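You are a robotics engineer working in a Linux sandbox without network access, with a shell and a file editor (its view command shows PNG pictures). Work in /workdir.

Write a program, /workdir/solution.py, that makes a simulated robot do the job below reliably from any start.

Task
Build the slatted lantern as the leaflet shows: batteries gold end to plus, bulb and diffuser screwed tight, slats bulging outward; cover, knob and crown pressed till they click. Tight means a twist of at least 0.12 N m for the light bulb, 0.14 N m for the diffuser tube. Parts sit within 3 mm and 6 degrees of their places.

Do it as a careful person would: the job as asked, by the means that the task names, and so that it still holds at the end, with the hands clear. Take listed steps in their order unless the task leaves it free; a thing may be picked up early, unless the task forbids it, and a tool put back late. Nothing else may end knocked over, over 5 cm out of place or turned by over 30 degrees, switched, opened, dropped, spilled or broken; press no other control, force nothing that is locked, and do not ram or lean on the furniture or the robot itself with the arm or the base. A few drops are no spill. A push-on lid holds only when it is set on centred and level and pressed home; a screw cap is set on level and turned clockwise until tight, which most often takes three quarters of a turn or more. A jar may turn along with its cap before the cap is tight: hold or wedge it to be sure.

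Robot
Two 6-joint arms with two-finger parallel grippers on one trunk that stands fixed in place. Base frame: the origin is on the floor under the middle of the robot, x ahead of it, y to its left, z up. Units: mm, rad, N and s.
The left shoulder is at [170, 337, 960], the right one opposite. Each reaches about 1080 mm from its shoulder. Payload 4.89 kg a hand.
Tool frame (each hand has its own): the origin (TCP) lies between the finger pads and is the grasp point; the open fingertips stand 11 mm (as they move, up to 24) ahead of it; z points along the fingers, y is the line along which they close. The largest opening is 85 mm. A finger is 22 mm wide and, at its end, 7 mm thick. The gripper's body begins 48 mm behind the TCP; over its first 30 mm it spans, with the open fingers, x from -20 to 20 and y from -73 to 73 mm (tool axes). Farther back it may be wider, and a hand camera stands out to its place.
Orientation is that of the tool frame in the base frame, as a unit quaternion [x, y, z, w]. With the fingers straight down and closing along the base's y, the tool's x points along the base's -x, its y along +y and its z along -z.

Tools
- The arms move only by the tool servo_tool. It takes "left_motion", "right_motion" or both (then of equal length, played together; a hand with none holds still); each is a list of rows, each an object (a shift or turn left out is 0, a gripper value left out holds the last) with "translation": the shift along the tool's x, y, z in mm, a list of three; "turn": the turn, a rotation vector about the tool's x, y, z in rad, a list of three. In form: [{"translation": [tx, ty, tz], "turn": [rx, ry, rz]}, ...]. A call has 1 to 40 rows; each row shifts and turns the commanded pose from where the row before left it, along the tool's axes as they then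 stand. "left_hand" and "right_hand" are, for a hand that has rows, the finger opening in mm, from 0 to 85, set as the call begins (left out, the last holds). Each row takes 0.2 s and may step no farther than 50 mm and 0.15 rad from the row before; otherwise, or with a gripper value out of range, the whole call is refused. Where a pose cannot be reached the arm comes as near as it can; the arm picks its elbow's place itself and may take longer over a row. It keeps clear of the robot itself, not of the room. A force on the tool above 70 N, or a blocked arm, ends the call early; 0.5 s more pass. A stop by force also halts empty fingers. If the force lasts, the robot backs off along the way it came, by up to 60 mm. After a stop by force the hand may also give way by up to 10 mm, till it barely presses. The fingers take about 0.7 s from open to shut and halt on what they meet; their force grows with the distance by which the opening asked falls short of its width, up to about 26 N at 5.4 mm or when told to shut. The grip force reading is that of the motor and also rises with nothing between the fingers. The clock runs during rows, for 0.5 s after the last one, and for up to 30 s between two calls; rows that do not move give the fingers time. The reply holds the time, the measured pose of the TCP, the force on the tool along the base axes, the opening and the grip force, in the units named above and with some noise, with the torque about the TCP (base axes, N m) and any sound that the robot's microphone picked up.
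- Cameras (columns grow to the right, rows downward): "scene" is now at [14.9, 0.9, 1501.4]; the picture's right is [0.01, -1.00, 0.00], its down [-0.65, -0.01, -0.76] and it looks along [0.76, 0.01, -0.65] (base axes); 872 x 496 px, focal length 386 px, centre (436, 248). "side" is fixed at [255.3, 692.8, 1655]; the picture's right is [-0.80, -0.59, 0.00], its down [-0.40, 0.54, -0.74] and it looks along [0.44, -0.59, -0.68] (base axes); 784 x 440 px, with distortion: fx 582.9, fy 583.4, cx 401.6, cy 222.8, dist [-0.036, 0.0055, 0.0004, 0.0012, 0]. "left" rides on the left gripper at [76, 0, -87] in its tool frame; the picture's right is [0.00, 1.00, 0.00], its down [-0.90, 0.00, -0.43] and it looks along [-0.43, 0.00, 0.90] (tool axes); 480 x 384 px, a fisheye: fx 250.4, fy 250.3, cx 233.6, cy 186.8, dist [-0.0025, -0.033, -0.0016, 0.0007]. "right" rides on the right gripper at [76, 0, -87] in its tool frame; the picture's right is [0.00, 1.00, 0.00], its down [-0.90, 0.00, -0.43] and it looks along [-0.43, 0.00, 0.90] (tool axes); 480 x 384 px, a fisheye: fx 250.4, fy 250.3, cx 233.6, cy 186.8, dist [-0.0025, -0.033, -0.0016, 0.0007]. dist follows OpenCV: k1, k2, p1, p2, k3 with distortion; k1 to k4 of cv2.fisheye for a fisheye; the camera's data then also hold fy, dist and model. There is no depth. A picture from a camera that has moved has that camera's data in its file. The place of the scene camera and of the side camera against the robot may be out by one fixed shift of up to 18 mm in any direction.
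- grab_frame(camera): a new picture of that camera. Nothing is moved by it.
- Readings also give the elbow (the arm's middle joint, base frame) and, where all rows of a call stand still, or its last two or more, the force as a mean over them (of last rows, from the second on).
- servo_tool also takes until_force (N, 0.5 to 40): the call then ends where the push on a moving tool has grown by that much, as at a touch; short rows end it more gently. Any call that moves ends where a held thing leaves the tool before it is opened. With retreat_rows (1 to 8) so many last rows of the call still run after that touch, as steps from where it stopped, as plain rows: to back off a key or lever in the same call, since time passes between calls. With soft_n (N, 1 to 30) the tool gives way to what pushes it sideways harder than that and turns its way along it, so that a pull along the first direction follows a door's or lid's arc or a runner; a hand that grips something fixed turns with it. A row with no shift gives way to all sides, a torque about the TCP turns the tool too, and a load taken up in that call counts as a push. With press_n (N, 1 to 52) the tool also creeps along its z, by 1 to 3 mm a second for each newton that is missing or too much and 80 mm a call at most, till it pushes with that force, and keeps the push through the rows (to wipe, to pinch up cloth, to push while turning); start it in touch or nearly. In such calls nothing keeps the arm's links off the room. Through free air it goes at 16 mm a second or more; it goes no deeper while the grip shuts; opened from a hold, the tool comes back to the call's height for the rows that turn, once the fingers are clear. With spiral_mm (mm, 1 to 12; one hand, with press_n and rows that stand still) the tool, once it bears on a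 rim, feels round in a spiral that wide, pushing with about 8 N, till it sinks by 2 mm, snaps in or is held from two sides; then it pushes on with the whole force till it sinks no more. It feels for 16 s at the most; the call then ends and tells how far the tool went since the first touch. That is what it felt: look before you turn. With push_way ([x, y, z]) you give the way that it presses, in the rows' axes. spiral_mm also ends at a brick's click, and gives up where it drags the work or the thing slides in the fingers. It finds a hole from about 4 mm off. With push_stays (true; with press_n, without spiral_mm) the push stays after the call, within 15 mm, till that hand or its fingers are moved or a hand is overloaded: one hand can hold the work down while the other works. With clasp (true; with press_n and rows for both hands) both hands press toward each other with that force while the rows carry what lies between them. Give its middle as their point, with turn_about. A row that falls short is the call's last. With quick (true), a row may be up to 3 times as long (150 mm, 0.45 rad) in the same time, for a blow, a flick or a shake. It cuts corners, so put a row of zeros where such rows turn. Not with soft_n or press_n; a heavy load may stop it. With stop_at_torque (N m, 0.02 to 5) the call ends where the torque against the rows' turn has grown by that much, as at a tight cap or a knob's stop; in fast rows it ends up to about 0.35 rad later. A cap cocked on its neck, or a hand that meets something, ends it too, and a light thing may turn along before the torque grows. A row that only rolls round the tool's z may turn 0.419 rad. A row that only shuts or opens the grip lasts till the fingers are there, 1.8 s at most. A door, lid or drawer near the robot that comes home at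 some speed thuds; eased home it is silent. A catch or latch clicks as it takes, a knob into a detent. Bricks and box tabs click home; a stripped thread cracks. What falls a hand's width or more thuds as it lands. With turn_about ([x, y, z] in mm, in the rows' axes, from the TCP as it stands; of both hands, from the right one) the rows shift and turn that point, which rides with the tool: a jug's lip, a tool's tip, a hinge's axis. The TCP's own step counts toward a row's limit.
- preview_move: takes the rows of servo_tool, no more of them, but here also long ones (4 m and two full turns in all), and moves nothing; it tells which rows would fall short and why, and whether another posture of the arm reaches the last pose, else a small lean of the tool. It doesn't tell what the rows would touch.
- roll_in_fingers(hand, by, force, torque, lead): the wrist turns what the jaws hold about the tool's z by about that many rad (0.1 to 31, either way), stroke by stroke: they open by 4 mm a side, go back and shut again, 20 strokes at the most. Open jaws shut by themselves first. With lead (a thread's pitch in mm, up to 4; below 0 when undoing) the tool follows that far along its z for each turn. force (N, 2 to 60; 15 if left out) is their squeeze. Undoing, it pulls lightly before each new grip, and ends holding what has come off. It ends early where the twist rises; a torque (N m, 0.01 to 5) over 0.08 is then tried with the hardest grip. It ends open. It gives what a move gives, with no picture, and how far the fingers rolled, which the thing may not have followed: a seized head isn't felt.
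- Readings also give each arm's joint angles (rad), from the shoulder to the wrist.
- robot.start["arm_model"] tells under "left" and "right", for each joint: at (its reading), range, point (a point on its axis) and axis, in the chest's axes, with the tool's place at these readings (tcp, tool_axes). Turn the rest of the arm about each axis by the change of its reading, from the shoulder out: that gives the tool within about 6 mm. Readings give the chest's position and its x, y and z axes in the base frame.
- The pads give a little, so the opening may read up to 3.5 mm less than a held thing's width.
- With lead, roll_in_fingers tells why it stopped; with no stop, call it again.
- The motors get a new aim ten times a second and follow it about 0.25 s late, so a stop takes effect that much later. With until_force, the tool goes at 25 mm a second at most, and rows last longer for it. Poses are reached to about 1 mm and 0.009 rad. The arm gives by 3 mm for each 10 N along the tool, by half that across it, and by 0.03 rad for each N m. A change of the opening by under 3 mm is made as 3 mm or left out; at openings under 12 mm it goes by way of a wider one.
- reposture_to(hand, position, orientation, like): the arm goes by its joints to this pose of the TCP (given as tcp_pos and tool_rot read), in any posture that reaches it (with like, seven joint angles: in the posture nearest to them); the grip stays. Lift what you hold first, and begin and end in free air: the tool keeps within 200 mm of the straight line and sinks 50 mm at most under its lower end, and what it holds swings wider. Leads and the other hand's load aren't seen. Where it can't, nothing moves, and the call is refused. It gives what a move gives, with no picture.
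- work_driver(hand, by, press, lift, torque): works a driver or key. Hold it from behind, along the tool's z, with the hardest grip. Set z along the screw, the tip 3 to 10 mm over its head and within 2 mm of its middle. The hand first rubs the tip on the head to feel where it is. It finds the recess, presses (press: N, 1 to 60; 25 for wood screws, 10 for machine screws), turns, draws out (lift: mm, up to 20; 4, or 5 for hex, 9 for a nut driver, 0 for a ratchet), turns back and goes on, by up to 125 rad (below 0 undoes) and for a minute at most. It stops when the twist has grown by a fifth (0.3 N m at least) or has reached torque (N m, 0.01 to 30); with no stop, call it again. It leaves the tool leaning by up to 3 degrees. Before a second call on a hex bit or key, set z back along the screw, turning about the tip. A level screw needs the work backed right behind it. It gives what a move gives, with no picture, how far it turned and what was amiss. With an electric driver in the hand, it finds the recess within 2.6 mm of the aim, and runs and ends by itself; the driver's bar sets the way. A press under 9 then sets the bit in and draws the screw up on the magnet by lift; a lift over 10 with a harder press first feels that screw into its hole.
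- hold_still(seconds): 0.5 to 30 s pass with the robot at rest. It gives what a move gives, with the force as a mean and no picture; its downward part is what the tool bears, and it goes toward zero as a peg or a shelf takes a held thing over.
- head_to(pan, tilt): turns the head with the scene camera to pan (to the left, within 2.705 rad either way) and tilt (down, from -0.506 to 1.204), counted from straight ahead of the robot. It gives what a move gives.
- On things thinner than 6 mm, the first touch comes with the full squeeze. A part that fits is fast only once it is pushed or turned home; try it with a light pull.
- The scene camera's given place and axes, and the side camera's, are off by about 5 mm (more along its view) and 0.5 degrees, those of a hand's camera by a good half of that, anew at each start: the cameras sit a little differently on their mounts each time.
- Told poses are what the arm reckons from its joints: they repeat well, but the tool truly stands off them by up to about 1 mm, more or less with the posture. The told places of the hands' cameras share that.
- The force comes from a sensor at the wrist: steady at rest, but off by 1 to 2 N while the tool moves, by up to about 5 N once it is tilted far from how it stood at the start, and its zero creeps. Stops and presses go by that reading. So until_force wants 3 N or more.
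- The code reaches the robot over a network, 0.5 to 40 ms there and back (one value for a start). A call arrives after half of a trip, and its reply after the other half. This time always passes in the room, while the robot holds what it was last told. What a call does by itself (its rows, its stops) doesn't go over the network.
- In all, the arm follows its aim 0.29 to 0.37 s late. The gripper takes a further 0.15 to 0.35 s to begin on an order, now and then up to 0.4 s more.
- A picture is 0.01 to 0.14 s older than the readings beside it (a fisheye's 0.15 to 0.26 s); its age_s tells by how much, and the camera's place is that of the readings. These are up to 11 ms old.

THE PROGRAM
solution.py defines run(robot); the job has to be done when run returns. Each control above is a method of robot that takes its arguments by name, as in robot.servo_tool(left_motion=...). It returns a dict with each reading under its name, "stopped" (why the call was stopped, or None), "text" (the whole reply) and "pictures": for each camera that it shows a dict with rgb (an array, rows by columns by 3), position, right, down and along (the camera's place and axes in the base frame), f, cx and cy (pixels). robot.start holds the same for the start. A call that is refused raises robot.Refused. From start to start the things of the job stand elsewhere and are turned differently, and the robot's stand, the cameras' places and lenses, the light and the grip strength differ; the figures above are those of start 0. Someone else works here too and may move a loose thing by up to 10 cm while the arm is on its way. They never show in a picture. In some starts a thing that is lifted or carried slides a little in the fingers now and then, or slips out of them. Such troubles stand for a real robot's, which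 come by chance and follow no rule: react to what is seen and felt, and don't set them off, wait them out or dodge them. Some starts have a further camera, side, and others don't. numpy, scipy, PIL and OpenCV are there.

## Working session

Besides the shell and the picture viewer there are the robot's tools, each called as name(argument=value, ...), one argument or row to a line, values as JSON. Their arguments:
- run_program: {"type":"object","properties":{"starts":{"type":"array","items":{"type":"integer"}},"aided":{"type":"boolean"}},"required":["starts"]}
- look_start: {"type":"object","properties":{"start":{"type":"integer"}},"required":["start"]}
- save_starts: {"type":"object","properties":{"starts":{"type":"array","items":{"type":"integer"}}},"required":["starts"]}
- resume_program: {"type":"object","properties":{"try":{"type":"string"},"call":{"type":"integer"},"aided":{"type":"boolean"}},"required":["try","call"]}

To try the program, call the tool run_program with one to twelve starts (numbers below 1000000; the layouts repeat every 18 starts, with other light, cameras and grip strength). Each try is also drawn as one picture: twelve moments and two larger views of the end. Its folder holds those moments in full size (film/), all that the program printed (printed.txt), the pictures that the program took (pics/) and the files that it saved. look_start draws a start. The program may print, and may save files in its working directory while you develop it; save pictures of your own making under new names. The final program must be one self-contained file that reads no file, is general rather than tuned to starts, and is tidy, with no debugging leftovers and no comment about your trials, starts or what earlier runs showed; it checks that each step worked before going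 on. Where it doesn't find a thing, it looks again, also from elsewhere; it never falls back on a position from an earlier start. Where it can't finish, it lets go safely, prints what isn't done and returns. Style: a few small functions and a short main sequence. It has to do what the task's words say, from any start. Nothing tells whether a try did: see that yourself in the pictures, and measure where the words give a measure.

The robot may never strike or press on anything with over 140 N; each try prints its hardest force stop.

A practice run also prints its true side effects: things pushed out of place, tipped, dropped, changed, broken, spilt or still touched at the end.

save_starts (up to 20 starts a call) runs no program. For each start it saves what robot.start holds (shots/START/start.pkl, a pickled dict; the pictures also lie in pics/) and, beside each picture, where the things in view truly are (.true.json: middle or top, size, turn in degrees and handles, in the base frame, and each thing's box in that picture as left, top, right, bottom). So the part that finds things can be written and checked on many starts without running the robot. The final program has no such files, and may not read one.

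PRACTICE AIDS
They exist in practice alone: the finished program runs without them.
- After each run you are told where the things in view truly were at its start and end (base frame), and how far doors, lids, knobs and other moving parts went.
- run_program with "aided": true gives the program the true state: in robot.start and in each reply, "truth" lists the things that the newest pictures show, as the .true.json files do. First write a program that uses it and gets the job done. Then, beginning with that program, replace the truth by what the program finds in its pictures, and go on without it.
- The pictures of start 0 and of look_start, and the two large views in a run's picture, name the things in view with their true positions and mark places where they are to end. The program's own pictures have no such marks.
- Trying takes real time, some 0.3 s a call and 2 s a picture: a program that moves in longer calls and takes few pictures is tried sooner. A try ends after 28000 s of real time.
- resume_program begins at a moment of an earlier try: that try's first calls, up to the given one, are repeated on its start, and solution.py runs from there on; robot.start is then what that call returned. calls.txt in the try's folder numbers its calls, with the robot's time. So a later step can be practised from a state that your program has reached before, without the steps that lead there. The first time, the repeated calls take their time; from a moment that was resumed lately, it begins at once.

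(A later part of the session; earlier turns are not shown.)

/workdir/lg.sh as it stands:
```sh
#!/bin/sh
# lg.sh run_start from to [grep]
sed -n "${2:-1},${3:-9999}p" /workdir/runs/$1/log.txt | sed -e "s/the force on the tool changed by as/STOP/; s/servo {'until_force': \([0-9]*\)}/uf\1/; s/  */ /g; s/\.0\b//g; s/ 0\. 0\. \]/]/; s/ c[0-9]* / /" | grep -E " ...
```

```bash
cd /workdir && cat src/c_job.py
```

```text
# ---------------------------------------------------------------- finding things

Loose = namedtuple('Loose', 'name shade place')
Held = namedtuple('Held', 'name shade origin spot')


class Job:
    """What is known of the table: the base, the parts on it (name and spot in its frame) and the loose parts."""

    def __init__(self, robot):
        self.robot, self.right, self.left = robot, Arm(robot, 'right'), Arm(robot, 'left')
        self.base = self.home = self.front = self.middle = self.lost = self.goal = None
        self.fitted, self.loose, self.pockets, self.tried, self.origins = [], [], [], [], {}

    def other(self, arm):
        return self.left if arm is self.right else self.right

    def missing(self, name):
        return dict(battery=2, slat=10).get(name, 1) - sum(n == name for n, _ in self.fitted)

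    def obstacles(self):
        things = [(thing.name, thing.place) for thing in self.loose]
        things += [(name, joined(self.base, spot)) for name, spot in self.fitted]
        clouds = [placed(BASE_CLOUD, self.base)] + [placed(POCKET_CLOUD, pocket) for pocket in self.pockets]
        return cKDTree(np.vstack(clouds + [placed(part_cloud(name), place) for name, place in things]))


def overview(arm, eyes):
    """Pictures of the table from on high."""
    arm.rise(1050)
    views = []
    for x, y in eyes:
        arm.move(at((x, y, 1170), 0, (0, -.25)), tip=CAMERA, opening=None if arm.held else 85, rest=3)
        views.append(arm.look())
    return views


def base_in(views, z):
    """Searches pictures for the base; gives its place, or None."""
    for outlines, yaws in ((SLOTS, np.arange(9) * PI / 45), ([PLATE], np.arange(180) * PI / 90)):
        turns = [at(TCP, a) for a in SLOT_ANGLES] if outlines is SLOTS else [at(TCP), at((-56, 0, 0), PI)]
        starts = [joined(place, turn) for _, place in search(views, outlines, (520, 1060, -260, 260), z, yaws, 2)
                  for turn in turns]
        place = best_fit(views, SLOTS + [PLATE], starts, widths=(4, 2))[1]
        if agreement(views, SLOTS, place) + agreement(views, [PLATE], place) > 1:
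            return at(place[:3], nearest(place[3], 0))


def find_base(job, arm):
    for x in (570, 680, 500):
        views = overview(arm, [(x, arm.side * 130), (x + 40, arm.side * 20)])
        if job.base is not None and measure_base(job, arm, views[1]):
            return
        place = base_in(views, TABLE if job.base is None else job.base[2])
        if place is not None:
            job.base = place
            return
    raise Trouble('the base is not to be seen')


def calibrate(job, arm):
    """Measures the base from several sides, and with it how the camera truly sits on the hand."""
    find_base(job, arm)
    views = []
    for back, z, yaw, tilt in ((40, 250, 0, (0, 0)), (10, 200, -1.4, (0, 0)), (60, 195, 0, (0, -.5)),
                               (10, 200, 1.4, (0, 0)), (10, 270, 1.4, (.3, 0))):
        arm.move(at(job.base[:3] + (-back, 0, z), yaw, tilt), rest=4)
        views.append(arm.look())
    mount, seen = arm.mount.copy(), [best_fit([view], SLOTS, around(job.base, 6))[1] for view in views]
    place = fit(views, SLOTS + [SOCKET], job.base, (0, 1, 2, 3), (12, 3, 2, 1.5, 1.5), mount, seen)
    if min(agreement([view], SLOTS, place) for view in views) < .6:
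        raise Trouble('the pictures of the base do not agree')
    arm.mount, job.base = mount, place


def measure_base(job, arm, view):
    """Brings the base's place up to date from one picture; tells whether the picture shows it."""
    things = [(name, joined(job.base, spot)) for name, spot in job.fitted]
    for name, place in things + ([(arm.held.name, joined(arm.place, arm.held.spot))] if arm.held else []):
        view.hide(placed(np.vstack(PARTS[name].shape + [circle(6, 0)]), place))
    starts = [job.base + at(TCP, turn) for turn in (0, -.06, -.12, .06)]
    share, place = best_fit([view], 2 * SLOTS + [SOCKET, DISC, PLATE], starts, widths=(6, 3, 1.5, 1.5))
    if share > .55:
        job.base = place
    return share > .55


def over_base(job, point, margin):
    x, y, _ = placed(point, inverse(job.base))
    return abs(x + 28) < 112 + margin and abs(y) < 82 + margin


def tint_of(views, points):
    return np.median([tints(view, points) for view in views], (0, 1))


def shade_at(views, name, place):
    """'pale' or 'dark' for a slat at the place, '' for another part, None if the tint there is not the part's."""
    tint = tint_of(views, placed(PARTS[name].skin, place))[:2]
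    if norm(tint - PARTS[name].tint) < .13:
        return ('pale' if tint[1] > .14 else 'dark') if name == 'slat' else ''


def distinct(found):
    """The places of scored finds, the best first, without those that repeat a better one."""
    places = [place for _, place in sorted(found, key=lambda hit: -hit[0])]
    return [place for i, place in enumerate(places) if all(norm((place - other)[:2]) > 25 for other in places[:i])]


def candidates(job, views, name, box):
    """Places at which the views show a part standing upright, the likeliest first."""
    part, z, found = PARTS[name], job.base[2] + TRAY, []
    if name == 'slat':
        hits = search_slats(views, box, z, 16)
    else:
        hits = search(views, [part.plan], box, z, np.arange(30) * PI / 30 if len(part.plan) == 4 else [0], 14)
    for score, place in hits:
        if over_base(job, place[:3], 10) or shade_at(views, name, place) is None:
            continue
        if name == 'slat':
            turned = joined(place, at((-10, 0, 0), PI))
            share, place = best_fit(views, part.shape, [place, turned], (0, 1, 3, 4), (4, 3, 2, 1.5))
        else:
            share, place = best_fit(views, part.shape, [place], (0, 1, 3), (3, 2, 1.5))
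        if score * share > (.34 if name == 'slat' else .2):
            found.append((score * share, place))
    return distinct(found)


def survey(job, arm, shift=0):
    """Finds the loose parts on this arm's side of the table."""
    x, y = placed((-28, 0, 0), job.home)[:2]
    views = overview(arm, [(x - 190 + shift, y + arm.side * aside) for aside in (70, 240, 400)])
    names = [name for name in PARTS if (name == 'slat') == (arm is job.left)]
    box = (x - 260, x + 220, *((job.base[1] + 95, y + 520) if arm is job.left else (y - 520, y + 200)))
    job.loose = [thing for thing in job.loose if thing.name not in names]
    for name in filter(job.missing, names):
        for place in candidates(job, views, name, box)[:job.missing(name)]:
            job.loose.append(Loose(name, shade_at(views, name, place), place))


def fetch(job, arm, name, shade=''):
    """Takes the nearest such part off the list of loose ones; looks for it if need be."""
    for shift in (None, 0, 90, -70):
        if shift is not None:
            survey(job, arm, shift)
        things = [thing for thing in job.loose if thing[:2] == (name, shade)]
        if things:
            chosen = min(things, key=lambda thing: norm((thing.place - job.base)[:2]))
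            job.loose = [thing for thing in job.loose if thing is not chosen]
            return chosen
    job.lost = (name, shade) if name in job.origins else None
    raise Trouble(f'the {name} is not to be seen')


def measure_part(job, views, name, place):
    """The place of a loose part that is about at the place given."""
    shape, free, starts = PARTS[name].shape, (0, 1, 3) if name in ('battery', 'cover') else (0, 1), [place]
    if len(views) == 1:
        starts = around(place, 3.5)
    if name == 'slat':
        free, starts = (0, 1, 3, 4), starts + [place + at(TCP, 0, (lean, 0)) for lean in (-.03, .03, -.06, .06)]
    elif len(views) > 1:
        free += (2,)
    place = best_fit(views, shape, starts, free, (4, 3, 1.5, 1.5))[1]
    for level in job.base[2] + vec(0, TRAY):
        if 2 in free and abs(place[2] - level) < 2:
            place = fit(views, shape, above(place, level), free[:-1], (2, 1.5))
    if agreement(views[-1:], shape, place) < .45:
        raise Trouble(f'the {name} is not where it was seen')
    return place


def gold_forward(view, place):
    """A battery's place, with its x axis toward the gold end."""
    back, front = (tint_of([view], placed(block(6, 4, 12, middle=(x, 0)), place))[0] for x in (-18, 18))
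    return joined(place, at(TCP, PI * (back > front)))


# ---------------------------------------------------------------- handling things

MEETING = vec(640, 0, 1070)
ROUND = vec(0, .3, -.3, .6, -.6, .9, -.9, 1.2, -1.2, 1.55)
HOLE_PROBES = np.array([TCP] + [k * heading(a + k / 2) for k in (1, 2) for a in np.arange(6) * PI / 3])
SLOT_PROBES = np.array([(x, y, 0) for y in (0, 2, -2) for x in (0, 2, -2, 4, -4, 6, -6)])


def room(obstacles, points, enough=20):
    """How far the points stay from the obstacles, up to a distance that is enough."""
    return min(obstacles.query(points, distance_upper_bound=enough)[0].min(), enough)


def grasp(arm, name, place, turn):
    """The place of the hand that grips a part, turned against it, and leant as far as the reach asks."""
    hand = arm.wound(joined(place, at(PARTS[name].hold * UP, turn)))
    return arm.leaning(hand, way=nearest(hand[3], arm.azimuth(hand), PI), margin=16)


def roomiest(job, arm, name, place, turns, opening):
    """Of the turns against a part, the one that leaves the hand most room, else the first."""
    obstacles = job.obstacles()

    def worth(turn):
        hand = arm.wound(joined(place, at(PARTS[name].hold * UP, turn)))
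        return room(obstacles, placed(hand_cloud(opening), hand), 14) * (abs(hand[3] - arm.azimuth(hand)) < 2.95)
    return max(turns, key=worth)


def close_on(arm, thing, hold, width):
    """Grips a part; the hold is the place in its frame at which the hand is meant to be."""
    off = joined(inverse(arm.place), joined(thing.place, hold))
    if off[2] < (-12.5 if on_its_side(thing.name, hold) else -3):
        raise Trouble(f'the fingers met something on the way to the {thing.name}')
    arm.grip(0)
    if abs(arm.opening - width) > 2.5:
        raise Trouble(f'the fingers did not close on the {thing.name}')
    arm.held = Held(*thing, joined(at((off[0], 0, off[2]), 0, (0, off[5])), inverse(hold)))


def pick(job, arm, thing, turns):
    """Measures a loose part from two sides, and grips it with the hand turned by one of the turns."""
    (name, shade, place), part = thing, PARTS[thing.name]
    opening, lift = part.width + (16 if name == 'slat' else 12), part.top + 38 - part.hold
    arm.rise()
    over = above(grasp(arm, name, place, nearest(turns[0], -place[3], PI)), max(CEILING, place[2] + part.top + 70))
    arm.move(over + at((0, 45 * np.sign(arm.root[1] - over[1]), 0)), opening=opening, rest=3)
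    view = arm.look()
    place = measure_part(job, [view], name, place)
    if name == 'battery':
        place = gold_forward(view, place)
    elif name not in ('cover', 'slat'):
        place[3] = arm.azimuth(place) if arm.spare(place + at(part.hold * UP)) < 25 else 0
    turn = roomiest(job, arm, name, place, turns, opening)
    arm.move(above(grasp(arm, name, place, turn), arm.aim[2]))
    arm.settle(grasp(arm, name, place, turn) + at(attitude(place).apply(lift * UP)))
    place = measure_part(job, [view, arm.look()], name, place)
    up = attitude(place).apply(UP)
    arm.settle(grasp(arm, name, place, turn) + at((lift - 8) * up))
    arm.shift((8 - lift) * up, step=5, rest=1, until_force=8)
    close_on(arm, Loose(name, shade, place), at(part.hold * UP, turn), part.width)


def take(job, arm, name, turns, shade=''):
    """Gets such a part into the hand, unless it is there already."""
    if not arm.held:
        pick(job, arm, fetch(job, arm, name, shade), turns)
        job.origins[name] = arm.held.origin
        arm.shift(attitude(arm.held.origin).apply(PARTS[name].hover * UP), step=8)


def hand_for(arm, goal):
    """The place to take the held part's underside to, as a tip, so that the part stands as the goal says."""
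    return arm.wound(joined(goal, inverse(at(TCP, arm.held.spot[3], arm.held.spot[4:]))))


def route(job, obstacles, start, end):
    """Points from start to end that keep away from what is taller than both, and from the table's edge."""
    (x0, y0), (x1, y1) = np.minimum(start, end)[:2] - 140, np.maximum(start, end)[:2] + 140
    nodes = cKDTree(grid((x0, x1, y0, y1), 0, 6)[..., :2].reshape(-1, 2))
    tall = obstacles.data[obstacles.data[:, 2] > max(start[2], end[2]) - 20, :2]
    free = cKDTree(np.vstack([tall, (0, 0)])).query(nodes.data, distance_upper_bound=80)[0]
    cost = 1 + (40 / np.maximum(free, 12)) ** 6 + ((nodes.data[:, 0] - job.middle) / 100) ** 2
    first, node = nodes.query([end[:2], start[:2]])[1]
    before = dijkstra(nodes.sparse_distance_matrix(nodes, 14).tocsr().multiply(cost), True, first, True)[1]
    points = []
    while node != first:
        node = before[node]
        points.append(nodes.data[node])
    return points[1:-1:2] + [end[:2]]


def carry(job, arm, goal):
    """Takes the held part to over the goal, round tall things and no higher than the rest asks for."""
    name, _, _, spot = arm.held
    obstacles, middle = job.obstacles(), part_cloud(name).mean(0) * [1, 1, 0]
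    tip = placed(middle, spot)
    start, end = joined(arm.aim, at(tip)), hand_for(arm, joined(goal, at(middle)))
    path = [at(vec(xy, 0), start[3], end[4:]) for xy in [start[:2]] + route(job, obstacles, start, end)]
    path += list(np.linspace(path[-1], above(end, 0), int(abs(end[3] - start[3]) / .13) + 2)[1:])
    points = placed(part_cloud(name), spot)
    points = np.vstack([hand_cloud(round(arm.opening)), points, points - (PARTS[name].hover - 12) * UP])
    z, places = start[2] if name != 'slat' else max(start[2], end[2]), [start]
    for place in path:
        while room(obstacles, placed(points[::3] - tip, above(place, z)), 8) < 8:
            z += 4
        places += [above(places[-1], z)] * int(z > places[-1][2]) + [above(place, z)]
    arm.move(*places[1:], above(end, max(z, end[2])), tip=tip, step=28, rest=3)


def bring(job, arm, spot):
    """Brings the held part to over its spot on the base, by what the camera shows; gives the place for the rim."""
    part, tip = PARTS[arm.held.name], arm.held.spot[:3]
    job.goal, arm.clicked, over = spot, False, above(spot, part.rim + part.hover)
    for _ in range(3):
        carry(job, arm, joined(job.base, over))
        if measure_base(job, arm, arm.look()):
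            arm.move(above(hand_for(arm, joined(job.base, spot)), placed(tip, arm.aim)[2]), tip=tip)
            arm.settle(hand_for(arm, joined(job.base, over)), tip)
            if measure_base(job, arm, arm.look()):
                return hand_for(arm, joined(job.base, above(spot, part.rim)))
        find_base(job, arm)
    raise Trouble('the base is not to be made out from close by')


def dip(arm, place, depth, force, height=None):
    """Lowers the held part gently from a height over a place until it touches; gives the point that it gets to."""
    tip, height = arm.held.spot[:3], height or PARTS[arm.held.name].hover
< truncated lines 310-625 >
...e, shade, place):
    """The share of a fallen part's skin that has its tint."""
    if not shade:
        skin = placed(PARTS[name].skin, place)
        return np.mean([norm(tints(view, skin)[:, :2] - PARTS[name].tint) < .13 for view in views])
    skin = placed([(-4, 0, z) for z in range(5 if on_its_side(name, place) else 80, 136, 5)], place)
    red, yellow, _ = np.vstack([tints(view, skin) for view in views]).T
    return np.mean((red > .04) & (abs(yellow - red - SHADES[shade]) < .05))


def fallen_starts(job, views, name, shade, box):
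    """Where single views show the outline of a fallen part: for each, places along the line of sight."""
    yaws, found = [0] if name in ('knob', 'ring', 'crown') else np.arange(72) * PI / 36, []
    for pitch in LYING[name].pitches if name in LYING else [0]:
        rest = at(TCP, 0, (pitch, 0))
        rest = joined(rest, at(-np.vstack(fallen_shape(name, rest)).mean(0)))
        shape = [placed(body, rest) for body in fallen_shape(name, rest)]
        for view in views:
            for _, hit in search([view], [np.vstack(shape) * [1, 1, 0]], box, job.base[2] + 22, yaws, 150, 2):
                if likeness([view], name, shade, joined(hit, rest)) > .5:
                    share, hit = best_fit([view], shape, [hit], widths=(3, 2))
                    ray = (view.eye - hit[:3]) / (view.eye[2] - hit[2])
                    starts = [joined(hit + at(rise * ray), rest) for rise in (0, -10, 10, -20, 20)]
                    found.append((share * max(likeness(views, name, shade, start) for start in starts), starts))
    return [starts for _, starts in sorted(found, key=lambda hit: -hit[0])[:20]]


def standing_starts(job, name):
    """Where a lost part may have come down upright: where it came from or was to go, or in a pocket of the rack."""
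    seats = [job.origins[name]] + ([] if job.goal is None else [joined(job.base, job.goal)])
    seats += job.pockets * (name == 'slat')
    leans = [0] if name == 'bulb' else (0, .05, -.05, .1, -.1, .3, -.3)
    return [[joined(at(seat[:3], seat[3]), at(TCP, 0, (lean, 0))) for lean in leans] for seat in seats]


def tube_starts(job, views, box):
    """Where the views show the rim of a tube that stands on the table or on the base, and may lean."""
    part = PARTS['tube']
    hits = [hit for z in (0, 18, 36) for _, hit in search(views, [part.plan], box, job.base[2] + z, count=2)]
    leans = [joined(at(part.top * UP, 0, lean[:2]), at(-part.top * UP)) for lean in around(at(TCP), .15)]
    return [[joined(hit, lean) for lean in leans] for hit in hits]


def find_fallen(job, views, name, shade, box):
    """The places at which the views may show a lost part, the likeliest first."""
    known = [thing.place for thing in job.loose if thing.name == name]
    known += [joined(job.base, spot) for other, spot in job.fitted if other == name]
    standing, found = standing_starts(job, name) + (tube_starts(job, views, box) if name == 'tube' else []), []
    for i, starts in enumerate(standing + fallen_starts(job, views, name, shade, box)):
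        share, place = fit_fallen(views, name, starts)
        middle = placed(np.vstack(fallen_shape(name, place)).mean(0), place)
        buried = over_base(job, middle, -8) and middle[2] < job.base[2] + 21
        if not buried and all(norm((place - other)[:3]) > 14 for other in known):
            found.append((share * likeness(views, name, shade, place) + .1 * (i < len(standing)), place))
    return distinct([hit for hit in found if hit[0] > .42])


@lru_cache(None)
def across(name, z, spin, turn):
    """The hold across a long part at a height, and the width there. Unturned, the camera is toward its foot."""
    hold = joined(joined(at(z * UP, spin), ACROSS), at(TCP, turn))
    x, y, _ = placed(cloud(LYING[name].shape), inverse(hold)).T
    low, high = y[abs(x) < 10].min(), y[abs(x) < 10].max()
    return joined(hold, at((0, (low + high) / 2, 10))), high - low


def holds(name, place):
    """The holds by which a fallen part can be taken, each with the width there."""
    part = PARTS[name]
    if on_its_side(name, place):
        spins = (0, PI) if name == 'slat' else (0, PI, .3, -.3, PI + .3, PI - .3)
        return [across(name, z, spin, turn) for z in LYING[name].grips for spin in spins for turn in (0, PI)]
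    if name not in ('battery', 'cover'):
        return [(at(part.hold * UP, turn), part.width) for turn in np.arange(1 if name == 'slat' else 12) * PI / 6]
    ways = (0, part.width, (0, 10, -10, 20, -20)), (PI / 2, np.ptp(part.plan[:, 0]), (0, 6, -6))
    return [(joined(at(TCP, turn + quarter), at((x, 0, part.hold))), width)
            for quarter, width, shifts in ways for x in shifts for turn in (0, PI)]


def reaching(arm, place, hold):
    return arm.leaning(arm.wound(joined(place, hold)), margin=14)


def best_hold(job, arm, name, place):
    """The hold that leaves the hand most room, with its width, or None. Holds like those tried come last."""
    obstacles, ranked = job.obstacles(), []
    for rank, (hold, width) in enumerate(holds(name, place)):
        with suppress(Trouble):
            hand, points = reaching(arm, place, hold), hand_cloud(round(width) + 8)
            tips, body = points[points[:, 2] < 0], points[points[:, 2] >= 0]
            free = min(room(obstacles, placed(body + lift * UP, hand), 8) for lift in (6, 45))
            blocked = sum(room(obstacles, placed(tips + lift * UP, hand), 3) < 2.2 for lift in range(3, 25, 3))
            again = sum(norm(hold[:3] - old[:3]) < 3 and (name in LYING or hold[3] == old[3]) for old in job.tried)
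            if free > 2.2 and norm(hand[4:]) < .8 and abs(hand[3] - arm.azimuth(hand)) < 2.95:
                ranked.append((.5 * free - blocked - 8 * norm(hand[4:]) ** 2 - 3 * again - .02 * rank, hold, width))
    return max(ranked, key=lambda choice: choice[0])[1:] if ranked else None


def look_closer(arm, views, name, place, hand):
    """Takes the hand to near a fallen part and adds two views on the way; gives the part's place, or None."""
    side, back = attitude(hand).apply([(0, 1, 0), UP])
    arm.rise(1010)
    arm.move(above(hand + at(50 * back + 60 * side), 1010), rest=3)
    views.append(arm.look())
    arm.move(above(hand + at(70 * back), 1010))
    arm.settle(hand + at(50 * back))
    views.append(arm.look())
    flipped = [joined(place, at(z * UP, 0, (PI, 0))) for z in (132, 143) if name == 'slat' and on_its_side(name, place)]
    place = fit_fallen(views[-4:], name, around(place, 3) + flipped)[1]
    if agreement(views[-2:], fallen_shape(name, place), place) > .5:
        return place


def drag_free(job, arm, place, hold):
    """Draws a slat that lies hemmed in toward the open, with the fingertips on its face."""
    point, obstacles = placed(hold[:3] * [1, 0, 1], place), job.obstacles()
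    hand, face = joined(at(point, arm.aim[3], arm.aim[4:]), at(-FINGERTIPS)), placed(part_cloud('slat'), place)[::9]
    walls = cKDTree(obstacles.data[obstacles.data[:, 2] > point[2] - 1, :2])

    def worth(way):
        end, midway = (walls.query((face + share * way)[:, :2])[0] for share in (1, .5))
        free = np.minimum(end, 20) + np.minimum(midway, 3)
        clear = room(obstacles, placed(hand_cloud(0) + 8 * UP, hand) + way, 4)
        reach = min(arm.spare(hand + at(way)), 6)
        return free.mean() + 3 * (clear + reach) - ((point[0] + way[0] - job.middle) / 80) ** 2

    arm.grip(0)
    arm.settle(hand + at(12 * UP))
    arm.shift(-16 * UP, step=1.5, until_force=4)
    if arm.stopped:
        arm.shift(max([24 * heading(a) for a in np.arange(12) * PI / 6], key=worth), step=2, press_n=5)
    arm.shift(30 * UP, step=8)


def grab(job, arm, views, thing):
    """Grips a part that lies anyhow. Tells whether it is there, with room for the hand."""
    name, shade, place = thing
    for _ in range(2):
        choice, before = best_hold(job, arm, name, place), place
        if choice is None:
            return False
        hold, width = choice
        arm.grip(max(width + 8, 20))
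        place = look_closer(arm, views, name, place, reaching(arm, place, hold))
        if place is None:
            return False
        if norm(placed(hold[:3], place) - placed(hold[:3], before)) < 8 and norm((place - before)[:3]) < 60:
            break
    else:
        return False
    hand = reaching(arm, place, hold)
    back = attitude(hand).apply(UP)
    arm.settle(hand + at(40 * back))
    arm.shift(-40 * back, step=1.5, rest=1, until_force=4)
    job.tried.append(hold)
    try:
        close_on(arm, Loose(name, shade, place), hold, width)
    except Trouble:
        arm.shift(30 * back, opening=max(width + 8, 20), step=6)
        if name == 'slat' and on_its_side(name, place):
            drag_free(job, arm, place, hold)
        raise
    arm.shift(40 * back, step=6)
    return True


def hand_over(giver, taker, choices):
    """Passes the held part on in the air, by the hold that keeps the hands apart and twists the wrists least."""
    name, shade, origin, spot = giver.held
    own = cKDTree(placed(hand_cloud(round(giver.opening)), inverse(spot)))

    def giving(hold):
        backs = attitude(spot).inv().apply(UP), attitude(hold).apply(UP)
        R = Rot.align_vectors([(0, giver.side, 1), (0, taker.side, 1)], backs)[0]
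        return giver.wound(joined(as_place(MEETING - R.apply(hold[:3]), R), inverse(spot)))

    def worth(choice):
        return room(own, placed(hand_cloud(60), choice[0])) - 9 * abs(giving(choice[0])[3])

    hold, width = max(choices, key=worth)
    giver.settle(giving(hold))
    place, leaving = joined(giver.place, spot), taker
    hand = taker.wound(joined(place, hold))
    back = attitude(hand).apply(UP)
    taker.move(hand + at(150 * back), opening=min(width + 24, 85))
    taker.settle(hand + at(60 * back))
    taker.shift(-60 * back, step=4, rest=1, until_force=8)
    try:
        close_on(taker, Loose(name, shade, place), hold, width)
        taker.held = taker.held._replace(origin=joined(joined(origin, inverse(spot)) + at(20 * UP), taker.held.spot))
        leaving, giver.held = giver, None
    finally:
        leaving.grip(min(width + 45, 85))
        leaving.shift(attitude(leaving.aim).apply(170 * UP), step=15)


def set_upright(job, arm):
    """Changes the hold across a long part for the usual one, with the help of the other hand."""
    name, helper, hold = arm.held.name, job.other(arm), inverse(arm.held.spot)
    ahead, _, back = attitude(hold).as_matrix().T
    spin, turn = np.arctan2(-back[0], back[1]), PI * (ahead[2] < 0)
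    spin = nearest(0, spin, PI) if name == 'slat' else spin
    z = hold[2] + (45 if hold[2] < 45 else -46)
    arm.move(above(arm.aim, MEETING[2]), step=10)
    hand_over(arm, helper, [across(name, z, spin + k * PI / 2, turn) for k in (-1, 1)])
    turns = [0] if name == 'slat' else [spin, spin + PI]
    hand_over(helper, arm, [(at(PARTS[name].hold * UP, a), PARTS[name].width) for a in turns])
    arm.held = arm.held._replace(origin=job.origins[name])
    helper.park()


def retrieve(job, arm):
    """Looks for the lost part. A long one ends upright in the hand, a flat one where it came from."""
    (name, shade), (x, y) = job.lost, placed((-28, 0, 0), job.base)[:2]
    eyes = (-200, 260), (-200, 60), (-80, 0), (-80, 200)
    views = overview(arm, [(x + ahead, y + arm.side * aside) for ahead, aside in eyes])
    places = find_fallen(job, views, name, shade, (x - 240, x + 260, *sorted(y + arm.side * vec(-200, 500))))
    if not any(grab(job, arm, list(views), Loose(name, shade, place)) for place in places[:3]):
        survey(job, arm)
    elif name not in LYING:
        arm.held = arm.held._replace(origin=job.origins[name])
        put_back(job, arm)
        job.loose.append(Loose(name, shade, job.origins[name]))
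    else:
        if on_its_side(name, arm.held.spot):
            set_upright(job, arm)
        measure_held(job, arm)
    job.lost, job.goal, job.tried = None, None, []


def free_hands(job, arm):
    for hand in arm, job.other(arm):
        put_back(job, hand)
    job.other(arm).park()


def recover(job, arm):
    """Frees the hands and looks at the table anew."""
    free_hands(job, arm)
    if job.home is not None:
        find_base(job, arm)
        retrieve(job, arm) if job.lost else survey(job, arm)


def attempt(job, arm, step, *details):
    """Does a step; after trouble it recovers and tries again."""
    job.goal = None
    for failures in range(10):
        try:
            if failures:
                recover(job, arm)
            return step(job, *details)
        except (Trouble, job.robot.Refused) as trouble:
            print(f'{step.__name__}: {trouble}')
    raise Trouble(f'{step.__name__} did not work')


# ---------------------------------------------------------------- the job

def look_over(job):
    """Finds the base and the parts with each hand's camera."""
    job.right.park()
    attempt(job, job.left, calibrate, job.left)
    job.home = job.base
    survey(job, job.left)
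    job.pockets = [thing.place for thing in job.loose]
    job.left.park()
    attempt(job, job.right, calibrate, job.right)
    survey(job, job.right)
    xs = [thing.place[0] for thing in job.loose] or [job.base[0]]
    job.front, job.middle = min(xs), np.mean(xs)


def fit_slats(job):
    """Pale before dark. A slat that cannot be had waits until the others, which may be in its way, are in."""
    slots = [(shade, angle) for shade, angles in (('pale', SLOT_ANGLES[0::2]), ('dark', SLOT_ANGLES[1::2]))
             for angle in sorted(angles, key=lambda a: job.right.spare(joined(job.base, slat_spot(a))))]
    waiting = []
    for slot in slots:
        try:
            attempt(job, job.left, fit_slat, *slot)
        except Trouble:
            free_hands(job, job.left)
            job.lost = None
            waiting.append(slot)
            if len(waiting) > 2:
                raise
    for slot in waiting:
        attempt(job, job.left, fit_slat, *slot)


def build(job):
    right, left = job.right, job.left
    look_over(job)
    attempt(job, right, draw_near, [(right, at(vec(xy, 85))) for xy in BAYS + [SHAFT]])
    for bay in BAYS:
        attempt(job, right, fit_battery, bay)
    attempt(job, right, fit_cap, 'knob', SHAFT)
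    attempt(job, right, fit_cap, 'cover', HOLDER)
    slat_grips = [(left, slat_spot(a) + at(169 * UP)) for a in SLOT_ANGLES]
    attempt(job, right, draw_near, [(right, at(228 * UP))] + slat_grips)
    for step in (fit_ring, fit_bulb, fit_tube):
        attempt(job, right, step)
    right.park()
    fit_slats(job)
    left.park()
    attempt(job, right, fit_crown)
    right.park()


def run(robot):
    job = Job(robot)
    try:
        build(job)
    except Exception as trouble:
        print(f'Not done: {trouble}. Missing:', [name for name in PARTS if job.missing(name)])
        for arm in job.right, job.left:
            with suppress(Trouble, robot.Refused):
                put_back(job, arm)
                arm.park()
```

```bash
cd /workdir && sed -n 305,628p src/c_job.py
```

```text
def dip(arm, place, depth, force, height=None):
    """Lowers the held part gently from a height over a place until it touches; gives the point that it gets to."""
    tip, height = arm.held.spot[:3], height or PARTS[arm.held.name].hover
    arm.settle(place + at(height * UP), tip)
    arm.shift(-(height + depth) * UP, step=.5 if height < 5 else .8, until_force=force)
    return placed(tip, arm.place)


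def feel_in(arm, place, depth, force, probes):
    """Feels for the rim at a place, then for the way in; tells whether the held part went in by about a depth."""
    rim = dip(arm, place + at(attitude(place).apply((0, 6, 0))), 8, 3.5)[2]
    if not arm.stopped:
        return False
    arm.shift(3 * UP)
    for probe in probes:
        point = placed(probe, place)
        for _ in range(3):
            point = dip(arm, at(vec(point[:2], rim), place[3], place[4:]), 6, force, 2.5)
            if not arm.stopped:
                arm.shift((rim - depth - 3 - point[2]) * UP, step=1.2, until_force=4)
            sunk = rim - placed(arm.held.spot[:3], arm.place)[2]
            if sunk > max(.62 * depth, depth - 3.5):
                return True
            arm.shift((sunk + 2.5) * UP, step=4)
            if sunk < -1.8:
                return False
            if sunk < .9:
                break
    return False


def held_views(job, arm):
    """Pictures of the held part from four sides, in the hand's frame. A slat needs the other hand's camera."""
    eye, views = job.other(arm) if arm.held.name == 'slat' else arm, []
    arm.move(above(arm.aim, MEETING[2]), at(MEETING), step=15)
    if eye is not arm:
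        eye.move(at(MEETING + (0, eye.side * 165, 60), 0, (-eye.side, 0)), opening=20)
    for turn in (-2.3, 2.3, .8, -.8):
        arm.move(at(MEETING, arm.azimuth(MEETING) + turn), rest=3)
        view = eye.look()
        view.eye, view.axes = placed(view.eye, inverse(arm.place)), attitude(arm.place).inv().as_matrix() @ view.axes
        for body in hand_bodies(arm.opening):
            view.hide(body)
        views.append(view)
    job.other(arm).park()
    return views


def measure_held(job, arm):
    """Learns how far a long part has slid and tilted in the fingers. Only the bulb can tilt both ways."""
    name, _, _, spot = arm.held
    hold, leans = PARTS[name].hold * UP, np.arange(-3, 4) * .08
    sideways, free = (leans, (0, 1, 2, 4, 5)) if name == 'bulb' else ([0], (0, 2, 5))
    starts = [at((placed(hold, spot)[0], 0, z), spot[3], (a, b))
              for z in range(4, -20, -4) for a in sideways for b in leans]
    share, place = best_fit(held_views(job, arm), [body - hold for body in LYING[name].shape], starts, free)
    if share > .3:
        arm.held = arm.held._replace(spot=joined(place, at(-hold)))


def insert(job, arm, spot, depth, force, probes):
    """Brings the held part to its spot and lowers it into its mount."""
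    for failures in range(4):
        if failures > 1 and arm.held.name in LYING:
            measure_held(job, arm)
        if feel_in(arm, bring(job, arm, spot), depth, force, probes):
            return
        arm.shift(10 * UP, step=8)
    raise Trouble(f'the {arm.held.name} does not go onto its mount')


def let_go(arm, gap):
    part, arm.held = PARTS[arm.held.name], None
    arm.grip(max(arm.opening + gap, 15))
    arm.shift((part.top - part.hold + 40) * UP, step=15)


def press(arm, point, force):
    """Presses on a point with shut fingers; gives how far over it they end."""
    arm.grip(0)
    arm.settle(at(point + 14 * UP, arm.aim[3]), FINGERTIPS)
    arm.shift(-(25 + force * .4) * UP, step=1.5, until_force=force)
    height = (placed(FINGERTIPS, arm.place) - point)[2]
    arm.shift((14 - height) * UP, step=8)
    return height


def stands(job, arm, name, spot, aside=0):
    """Touches the top of a part that has been let go, so far aside of its middle; tells whether it is home."""
    top = placed(PARTS[name].top * UP, joined(job.base, spot))
    return -8 < press(arm, top + aside * heading(arm.aim[3] + PI / 2), 4) < 3


def release(job, arm, spot, gap, aside=0):
    """Lets the held part go in its mount, and feels that it stands there."""
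    name, shade = arm.held[:2]
    let_go(arm, gap)
    if not stands(job, arm, name, spot, aside):
        job.lost = name, shade
        raise Trouble(f'the {name} does not stand in its place')


def click_home(job, arm, place, gap=7):
    """Lets the held part go and presses it until it has clicked; takes it up again if it does not."""
    held, part = arm.held, PARTS[arm.held.name]
    let_go(arm, gap)
    for force in (16, 26, 36):
        press(arm, placed(part.top * UP, place), force)
        if arm.clicked:
            return
    job.lost = held[:2]
    pick(job, arm, Loose(held.name, '', place + at((part.rim - part.seat) / 2 * UP)), [-held.spot[3]])
    arm.held, job.lost = arm.held._replace(origin=held.origin), None
    raise Trouble(f'the {held.name} did not click')


def tighten(arm, opening):
    """Twists what stands between the fingers, bearing down so that the base does not turn along; gives the twist."""
    arm.move(at(arm.aim[:3], arm.azimuth(arm.aim) + .5))
    arm.grip(0)
    slack = arm.twist
    arm.servo([at(TCP)] * 5 + [at(TCP, -.03)] * 35, press_n=12, stop_at_torque=.2)
    twist = abs(arm.twist - slack)
    arm.grip(opening)
    return twist


def screw(job, arm, name, lead, aside):
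    """Takes a new grip on the held part and turns it until it is tight, then feels by its top that it is home."""
    part, arm.held = PARTS[name], None
    arm.grip(part.width + 20)
    arm.settle(at(placed((part.seat + 6 + part.hold) * UP, job.base), arm.aim[3]))
    for _ in range(6):
        arm.read(job.robot.roll_in_fingers(hand=arm.name, by=16, force=20, torque=.08, lead=lead))
        arm.aim = arm.place
        if arm.opening < 3:
            break
        if arm.stopped and tighten(arm, part.width + 14) > .17:
            arm.shift(50 * UP, step=15)
            if stands(job, arm, name, at(part.seat * UP), aside):
                return
            break
    raise Trouble(f'the {name} does not screw home')


# ---------------------------------------------------------------- the steps

def side_on(job, name, xy):
    """The hand's yaw, in the base's frame, for the work at the battery end."""
    yaws = sorted((PI / 2, -PI / 2), key=lambda yaw: -np.sin(job.base[3] + yaw))
    return roomiest(job, job.right, name, joined(job.base, at(vec(xy, PARTS[name].rim + 12))), yaws, 40)


def fit_battery(job, bay):
    arm, spot = job.right, at(vec(bay, PARTS['battery'].seat), -PI / 2)
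    take(job, arm, 'battery', [side_on(job, 'battery', bay) - spot[3]])
    dip(arm, bring(job, arm, spot), 12, 4)
    click_home(job, arm, joined(job.base, spot), 5)
    job.fitted.append(('battery', spot))


def fit_cap(job, name, xy):
    arm = job.right
    take(job, arm, name, ROUND if name == 'knob' else (0, PI))
    spot = at(vec(xy, PARTS[name].seat), side_on(job, name, xy) + arm.held.spot[3])
    insert(job, arm, spot, 10.5, 7, .9 * HOLE_PROBES)
    click_home(job, arm, joined(job.base, spot))
    job.fitted.append((name, spot))


def take_for_axis(job, name):
    """Picks up a round part; gives its spot on the lantern's axis, turned as it is held."""
    arm = job.right
    take(job, arm, name, ROUND)
    return at(PARTS[name].seat * UP, arm.aim[3] + arm.held.spot[3] - job.base[3])


def fit_ring(job):
    spot = take_for_axis(job, 'ring')
    insert(job, job.right, spot, 18, 5, 1.2 * HOLE_PROBES)
    release(job, job.right, spot, 7, 24)
    job.fitted.append(('ring', spot))


def fit_bulb(job):
    arm, spot = job.right, take_for_axis(job, 'bulb')
    insert(job, arm, spot, 7.5, 7, .9 * HOLE_PROBES)
    screw(job, arm, 'bulb', 2.8, 0)
    job.fitted.append(('bulb', spot))


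def fit_tube(job):
    arm, spot = job.right, take_for_axis(job, 'tube')
    insert(job, arm, spot, 17.5, 5, 1.3 * HOLE_PROBES)
    screw(job, arm, 'tube', 3, 26.5)
    job.fitted.append(('tube', spot))


def slat_spot(angle):
    return at(51.9 * heading(angle) + PARTS['slat'].seat * UP, angle + PI)


def fit_slat(job, shade, angle):
    arm, spot = job.left, slat_spot(angle)
    take(job, arm, 'slat', [0], shade)
    insert(job, arm, spot, 16, 4, SLOT_PROBES)
    release(job, arm, spot, 11)
    job.fitted.append(('slat', spot))


def tube_top(job, arm):
    """The place of the fitted tube, by its upper end."""
    part, views = PARTS['tube'], []
    place = joined(job.base, at(part.seat * UP))
    arm.rise(1000)
    for aside in (-50, 0):
        arm.move(at(place[:3] + (0, aside, part.top + 70)), opening=85, rest=3)
        views.append(arm.look())
    share, place = best_fit(views, part.shape[:2], around(place, 3), (0, 1, 2), (3, 2, 1.5))
    if share < .5 or not measure_base(job, arm, views[1]):
        raise Trouble('the tube is not where it was')
    return place


def fit_crown(job):
    arm, part = job.right, PARTS['crown']
    axis, base = tube_top(job, arm), job.base
    spot = take_for_axis(job, 'crown')
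    place = bring(job, arm, spot)
    if norm((job.base - base)[:2]) < 4:
        place[:2] = axis[:2]
    dip(arm, place, 8, 4)
    click_home(job, arm, at(vec(place[:2], base[2] + part.seat)), 12)
    job.fitted.append(('crown', spot))


def within_reach(job, base, spots):
    """Whether the arms reach all these places of the TCP in the base's frame, with the fingers straight down."""
    places = [(arm, arm.wound(joined(base, spot))) for arm, spot in spots]
    return all(arm.spare(place) > 12 and (arm is job.right or abs(place[3] - arm.azimuth(place)) < 2.98)
               for arm, place in places)


def draw_near(job, spots):
    """Draws the base toward the robot by its neck, as far as it takes to reach the spots."""
    arm = job.right
    if within_reach(job, job.base, spots):
        return
    goal = at(job.base[:3], nearest(0, job.base[3], PI / 5))
    while not within_reach(job, goal, spots) and placed((-28, 0, 0), goal)[0] > job.front - 50:
        goal[0] -= 4
    neck = 76 * UP
    arm.rise()
    arm.move(arm.leaning(at(job.base[:3] + neck, arm.azimuth(job.base))) + at(120 * UP), opening=46, rest=3)
    if not measure_base(job, arm, arm.look()):
        raise Trouble('the base is not where it was seen')
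    arm.settle(arm.leaning(at(job.base[:3] + neck, arm.azimuth(job.base)), margin=16) + at(28 * UP))
    arm.shift(-28 * UP, step=5, rest=1, until_force=8)
    arm.grip(0)
    if abs(arm.opening - 26) > 2.5:
        raise Trouble('the fingers did not close on the socket')
    arm.move(joined(goal, joined(inverse(job.base), arm.aim)), step=8, rest=2)
    arm.grip(46)
    job.base = goal
    arm.move(arm.aim + at(100 * UP), rest=3)
    if not measure_base(job, arm, arm.look()):
        find_base(job, arm)


# ---------------------------------------------------------------- after trouble

ACROSS = as_place(TCP, Rot.from_matrix([[0, 1, 0], [0, 0, 1], [1, 0, 0]]))


def put_back(job, arm):
    """Sets what the hand holds down where it came from, and takes the hand clear. Notes a part that may have fallen."""
    held, arm.aim = arm.held, arm.place
    try:
        if held and arm.opening > 3 and 'left the tool' not in arm.stopped:
            arm.shift(24 * UP, step=10)
            carry(job, arm, held.origin + at(36 * UP))
            arm.settle(hand_for(arm, held.origin + at(36 * UP)), held.spot[:3])
            arm.shift(-48 * UP, step=1.2, until_force=4)
            held = held if held.name in LYING else None
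    finally:
        arm.held, job.lost = None, held[:2] if held else job.lost
    arm.grip(min(arm.opening + 8, 85))
    arm.rise()


def on_its_side(name, place):
    return name in LYING and norm(place[4:]) > .7


def fallen_shape(name, place):
    return LYING[name].shape if on_its_side(name, place) else PARTS[name].shape


def unrolled(place, pivot, axis, up):
    """The place, rolled about an axis of its own until another points upward."""
    R = Rot.align_vectors([attitude(place).apply(axis), UP], [axis, up], [1e3, 1])[0]
    return as_place(placed(pivot, place) - R.apply(pivot), R)


def fit_fallen(views, name, starts):
    """Fits a part in any attitude. A roll about its axis counts only where the views bear it out."""
    shape = fallen_shape(name, starts[0])
    share, place = best_fit(views, shape, starts, range(6))
    if name == 'battery':
        return share, unrolled(place, 7 * UP, heading(0), UP)
    if not on_its_side(name, place):
        return share, place if name in ('cover', 'slat') else at(place[:3], starts[0][3], place[4:])
    face = vec(0, np.sign(attitude(place).apply((0, 1, 0))[2]), 0)
    level = unrolled(place, vec(-10 * (name == 'slat'), 0, 66), UP, face)
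    level = best_fit(views, shape, [level], (0, 1, 2, 4, 5), (2, 1.5))
    return level if name != 'slat' or level[0] > share - .04 else (share, place)


def likeness(views, name, shade, place):
    """The share of a fallen part's skin that has its tint."""
    if not shade:
        skin = placed(PARTS[name].skin, place)
```

```bash
cd /workdir && grep -n "slipped" runs/029_start70/log.txt | head; ls runs/029_start70 | head; n=$(grep -n "slipped" runs/029_start70/log.txt | head -1 | cut -d: -f1); ./lg.sh 029_start70 $((n-25)) $((n+75))
```

```text
114:[1089s c565 p63] !! fit_slat: the slat slipped out of the fingers
calls.txt
film
film.png
log.txt
pics
pics.pkl
printed.txt
solution.py
[884s p53] dip [ 0.4 0.2 -2.1] S
[891s p53] dip [-0.3 0.1 -6.6] 
[893s p53] in -15.4
[907s p53] pressed 4 off -0.3
[907s p53] DONE fit_slat pale 1.2566370614359172
[919s p55] part slat [768.98 297.15 744.25 0.04 -0.01] 0.83 true [759, 298, 815] y-176 t0
[943s p55] carried to z 77
[943s p56] base [798.38 51.29] -0.0878 0.93 
[951s p57] base [798.17 51.36] -0.0884 0.94 
[957s p57] touch [ 0.4 0.2 33.3] S
[968s p57] dip [ 0.1 -0.5 -5.8] 
[972s p57] in 16.9
[986s p57] pressed 4 off -0.4
[986s p57] DONE fit_slat pale 0
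[996s p59] part slat [868.69 303.46 744.25 0.04 -0. ] 0.91 true [858, 304, 815] y-176 t0
[1014s p59] carried to z 77
[1014s p60] base [797.99 51.18] -0.085 0.91 
[1021s p61] base [798.06 50.95] -0.0853 0.90 
[1040s p61] touch [-1. 0.2 0.3] S
[1051s p61] dip [-0.4 0.2 -6.6] 
[1054s p61] in -15.6
[1069s p61] pressed 4 off -0.4
[1069s p61] DONE fit_slat pale 2.5132741228718345
[1081s p63] part slat [866.33 346.65 744.25 0.04 -0.01] 0.85 true [856, 348, 815] y-176 t0
[1089s p63] servo {} [866.1 347.7 917.8] F [-0.1 0.6 -0.2] Tz -0.04 w 0 the held thing left the tool; the co 
[1089s p63] !! fit_slat: the slat slipped out of the fingers
[1099s p65] base [798.4 50.46] -0.0861 0.89 
[1099s p65] find_base [798.4 50.46 739.8 -0.09]
[1108s p69] fallen slat pale 1
[1108s p69] guess 0.59 0.54 [850. 368. 821.] tilt 18 true [853, 392, 815] y-176 t0
[1139s p71] closer [-3.75 -0.63 -1.38] 0.54
[1154s p71] close left hold [ 0. 0. 129.] off [ 0.56 0.21 0.21 0. -0. -0. ] w 4.8 5.8 hand [862.7 387.3 874. -0.1 -0.3 0.1]
[1165s p71] servo {} [ 654.6 25. 1070.3] F [ 0.2 0.9 -0.4] Tz -0.04 w 4.7 thud, thud, thud, thud 
[1191s p75] held spot [ 8.24 0. -127.48 0. 0. -0.05] true [638, 6, 1008] y109 t3
[1191s p75] RETRIEVED True
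[1203s p75] carried to z 203
[1203s p76] base [798.44 51.1 ] -0.0848 0.92 
[1211s p77] base [798.32 51.24] -0.0866 0.95 
[1228s p77] touch [ 1. -2.3 5.2] S
[1234s p77] dip [-0. -0. -6.7] 
[1237s p77] in -10.7
[1252s p77] pressed 4 off -0
[1252s p77] DONE fit_slat pale 5.026548245743669
[1257s p78] !! fit_slat: the slat is not where it was seen
[1267s p80] base [798.37 50.64] -0.0825 0.91 
[1267s p80] find_base [798.37 50.64 739.8 -0.08]
[1273s p83] survey 
[1281s p86] survey 
[1289s p89] survey 
[1298s p92] survey 
[1298s p92] !! fit_slat: the slat is not to be seen
[1307s p94] base [798.35 50.92] -0.0819 0.91 
[1307s p94] find_base [798.35 50.92 739.8 -0.08]
[1316s p98] fallen slat pale 1
[1316s p98] guess 0.62 0.84 [735. -10. 769.] tilt 96 true [813, -9, 831] y-77 t0
[1349s p100] closer NONE
[1362s p103] survey 
[1362s p103] RETRIEVED False
[1370s p106] survey 
[1378s p109] survey 
[1387s p112] survey 
[1387s p112] !! fit_slat: the slat is not to be seen
[1396s p114] base [798.31 50.64] -0.0828 0.92 
[1396s p114] find_base [798.31 50.64 739.8 -0.08]
[1405s p118] fallen slat pale 1
[1405s p118] guess 0.69 0.65 [744. -11. 766.] tilt 92 true [813, -9, 831] y-77 t0
[1436s p120] closer [-130.3 10.11 -4.35] 0.55
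[1452s p122] closer [142.91 -12.41 -0.46] 0.56
[1461s p125] survey 
[1461s p125] RETRIEVED False
[1469s p128] survey 
[1477s p131] survey 
[1486s p134] survey 
[1486s p134] !! fit_slat: the slat is not to be seen
[1494s p136] base [798.42 50.52] -0.0858 0.92 
[1494s p136] find_base [798.42 50.52 739.8 -0.09]
[1504s p140] fallen slat pale 1
[1504s p140] guess 0.65 0.7 [772. -12. 767.] tilt 96 true [813, -9, 831] y-77 t0
[1535s p142] closer NONE
[1544s p145] survey 
[1544s p145] RETRIEVED False
[1552s p148] survey 
[1560s p151] survey 
[1569s p154] survey 
[1569s p154] !! fit_slat: the slat is not to be seen
[1578s p156] base [797.81 50.64] -0.0802 0.92 
[1578s p156] find_base [797.81 50.64 739.8 -0.08]
[1587s p160] fallen slat pale 4
[1587s p160] guess 0.59 0.86 [772. -13. 768.] tilt 101 true [813, -9, 831] y-77 t0
[1587s p160] guess 0.69 0.69 [751. -11. 766.] tilt 87 true [813, -9, 831] y-77 t0
[1587s p160] guess 0.66 0.69 [757. -12. 766.] tilt 92 true [813, -9, 831] y-77 t0
[1619s p162] closer NONE
[1628s p164] closer [132.75 -11.36 2.98] 0.58
[1642s p166] closer [-141.05 11.13 -6. ] 0.54
[1657s p168] closer [ 2.42 -0.85 0.44] 0.57
[1666s p168] close left hold [ -9. -10. 25.] off [ 0.08 0.54 -13.72 -0. 0. -0. ] w 27.6 36 hand [714. -10.1 782.9 -0.1 -0. -0. ]
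[1681s p168] servo {'press_n': 5} [714.6 -33.4 781.9] F [0.2 1.1 0.2] Tz -0.03 w 0 
[1682s p168] dragged [714. -10. 759.] to [714. -33.]
[1682s p168] !! fit_slat: the fingers met something on the way to the slat
[1692s p170] base [798.26 50.73] -0.0821 0.90 
[1692s p170] find_base [798.26 50.73 739.8 -0.08]
```

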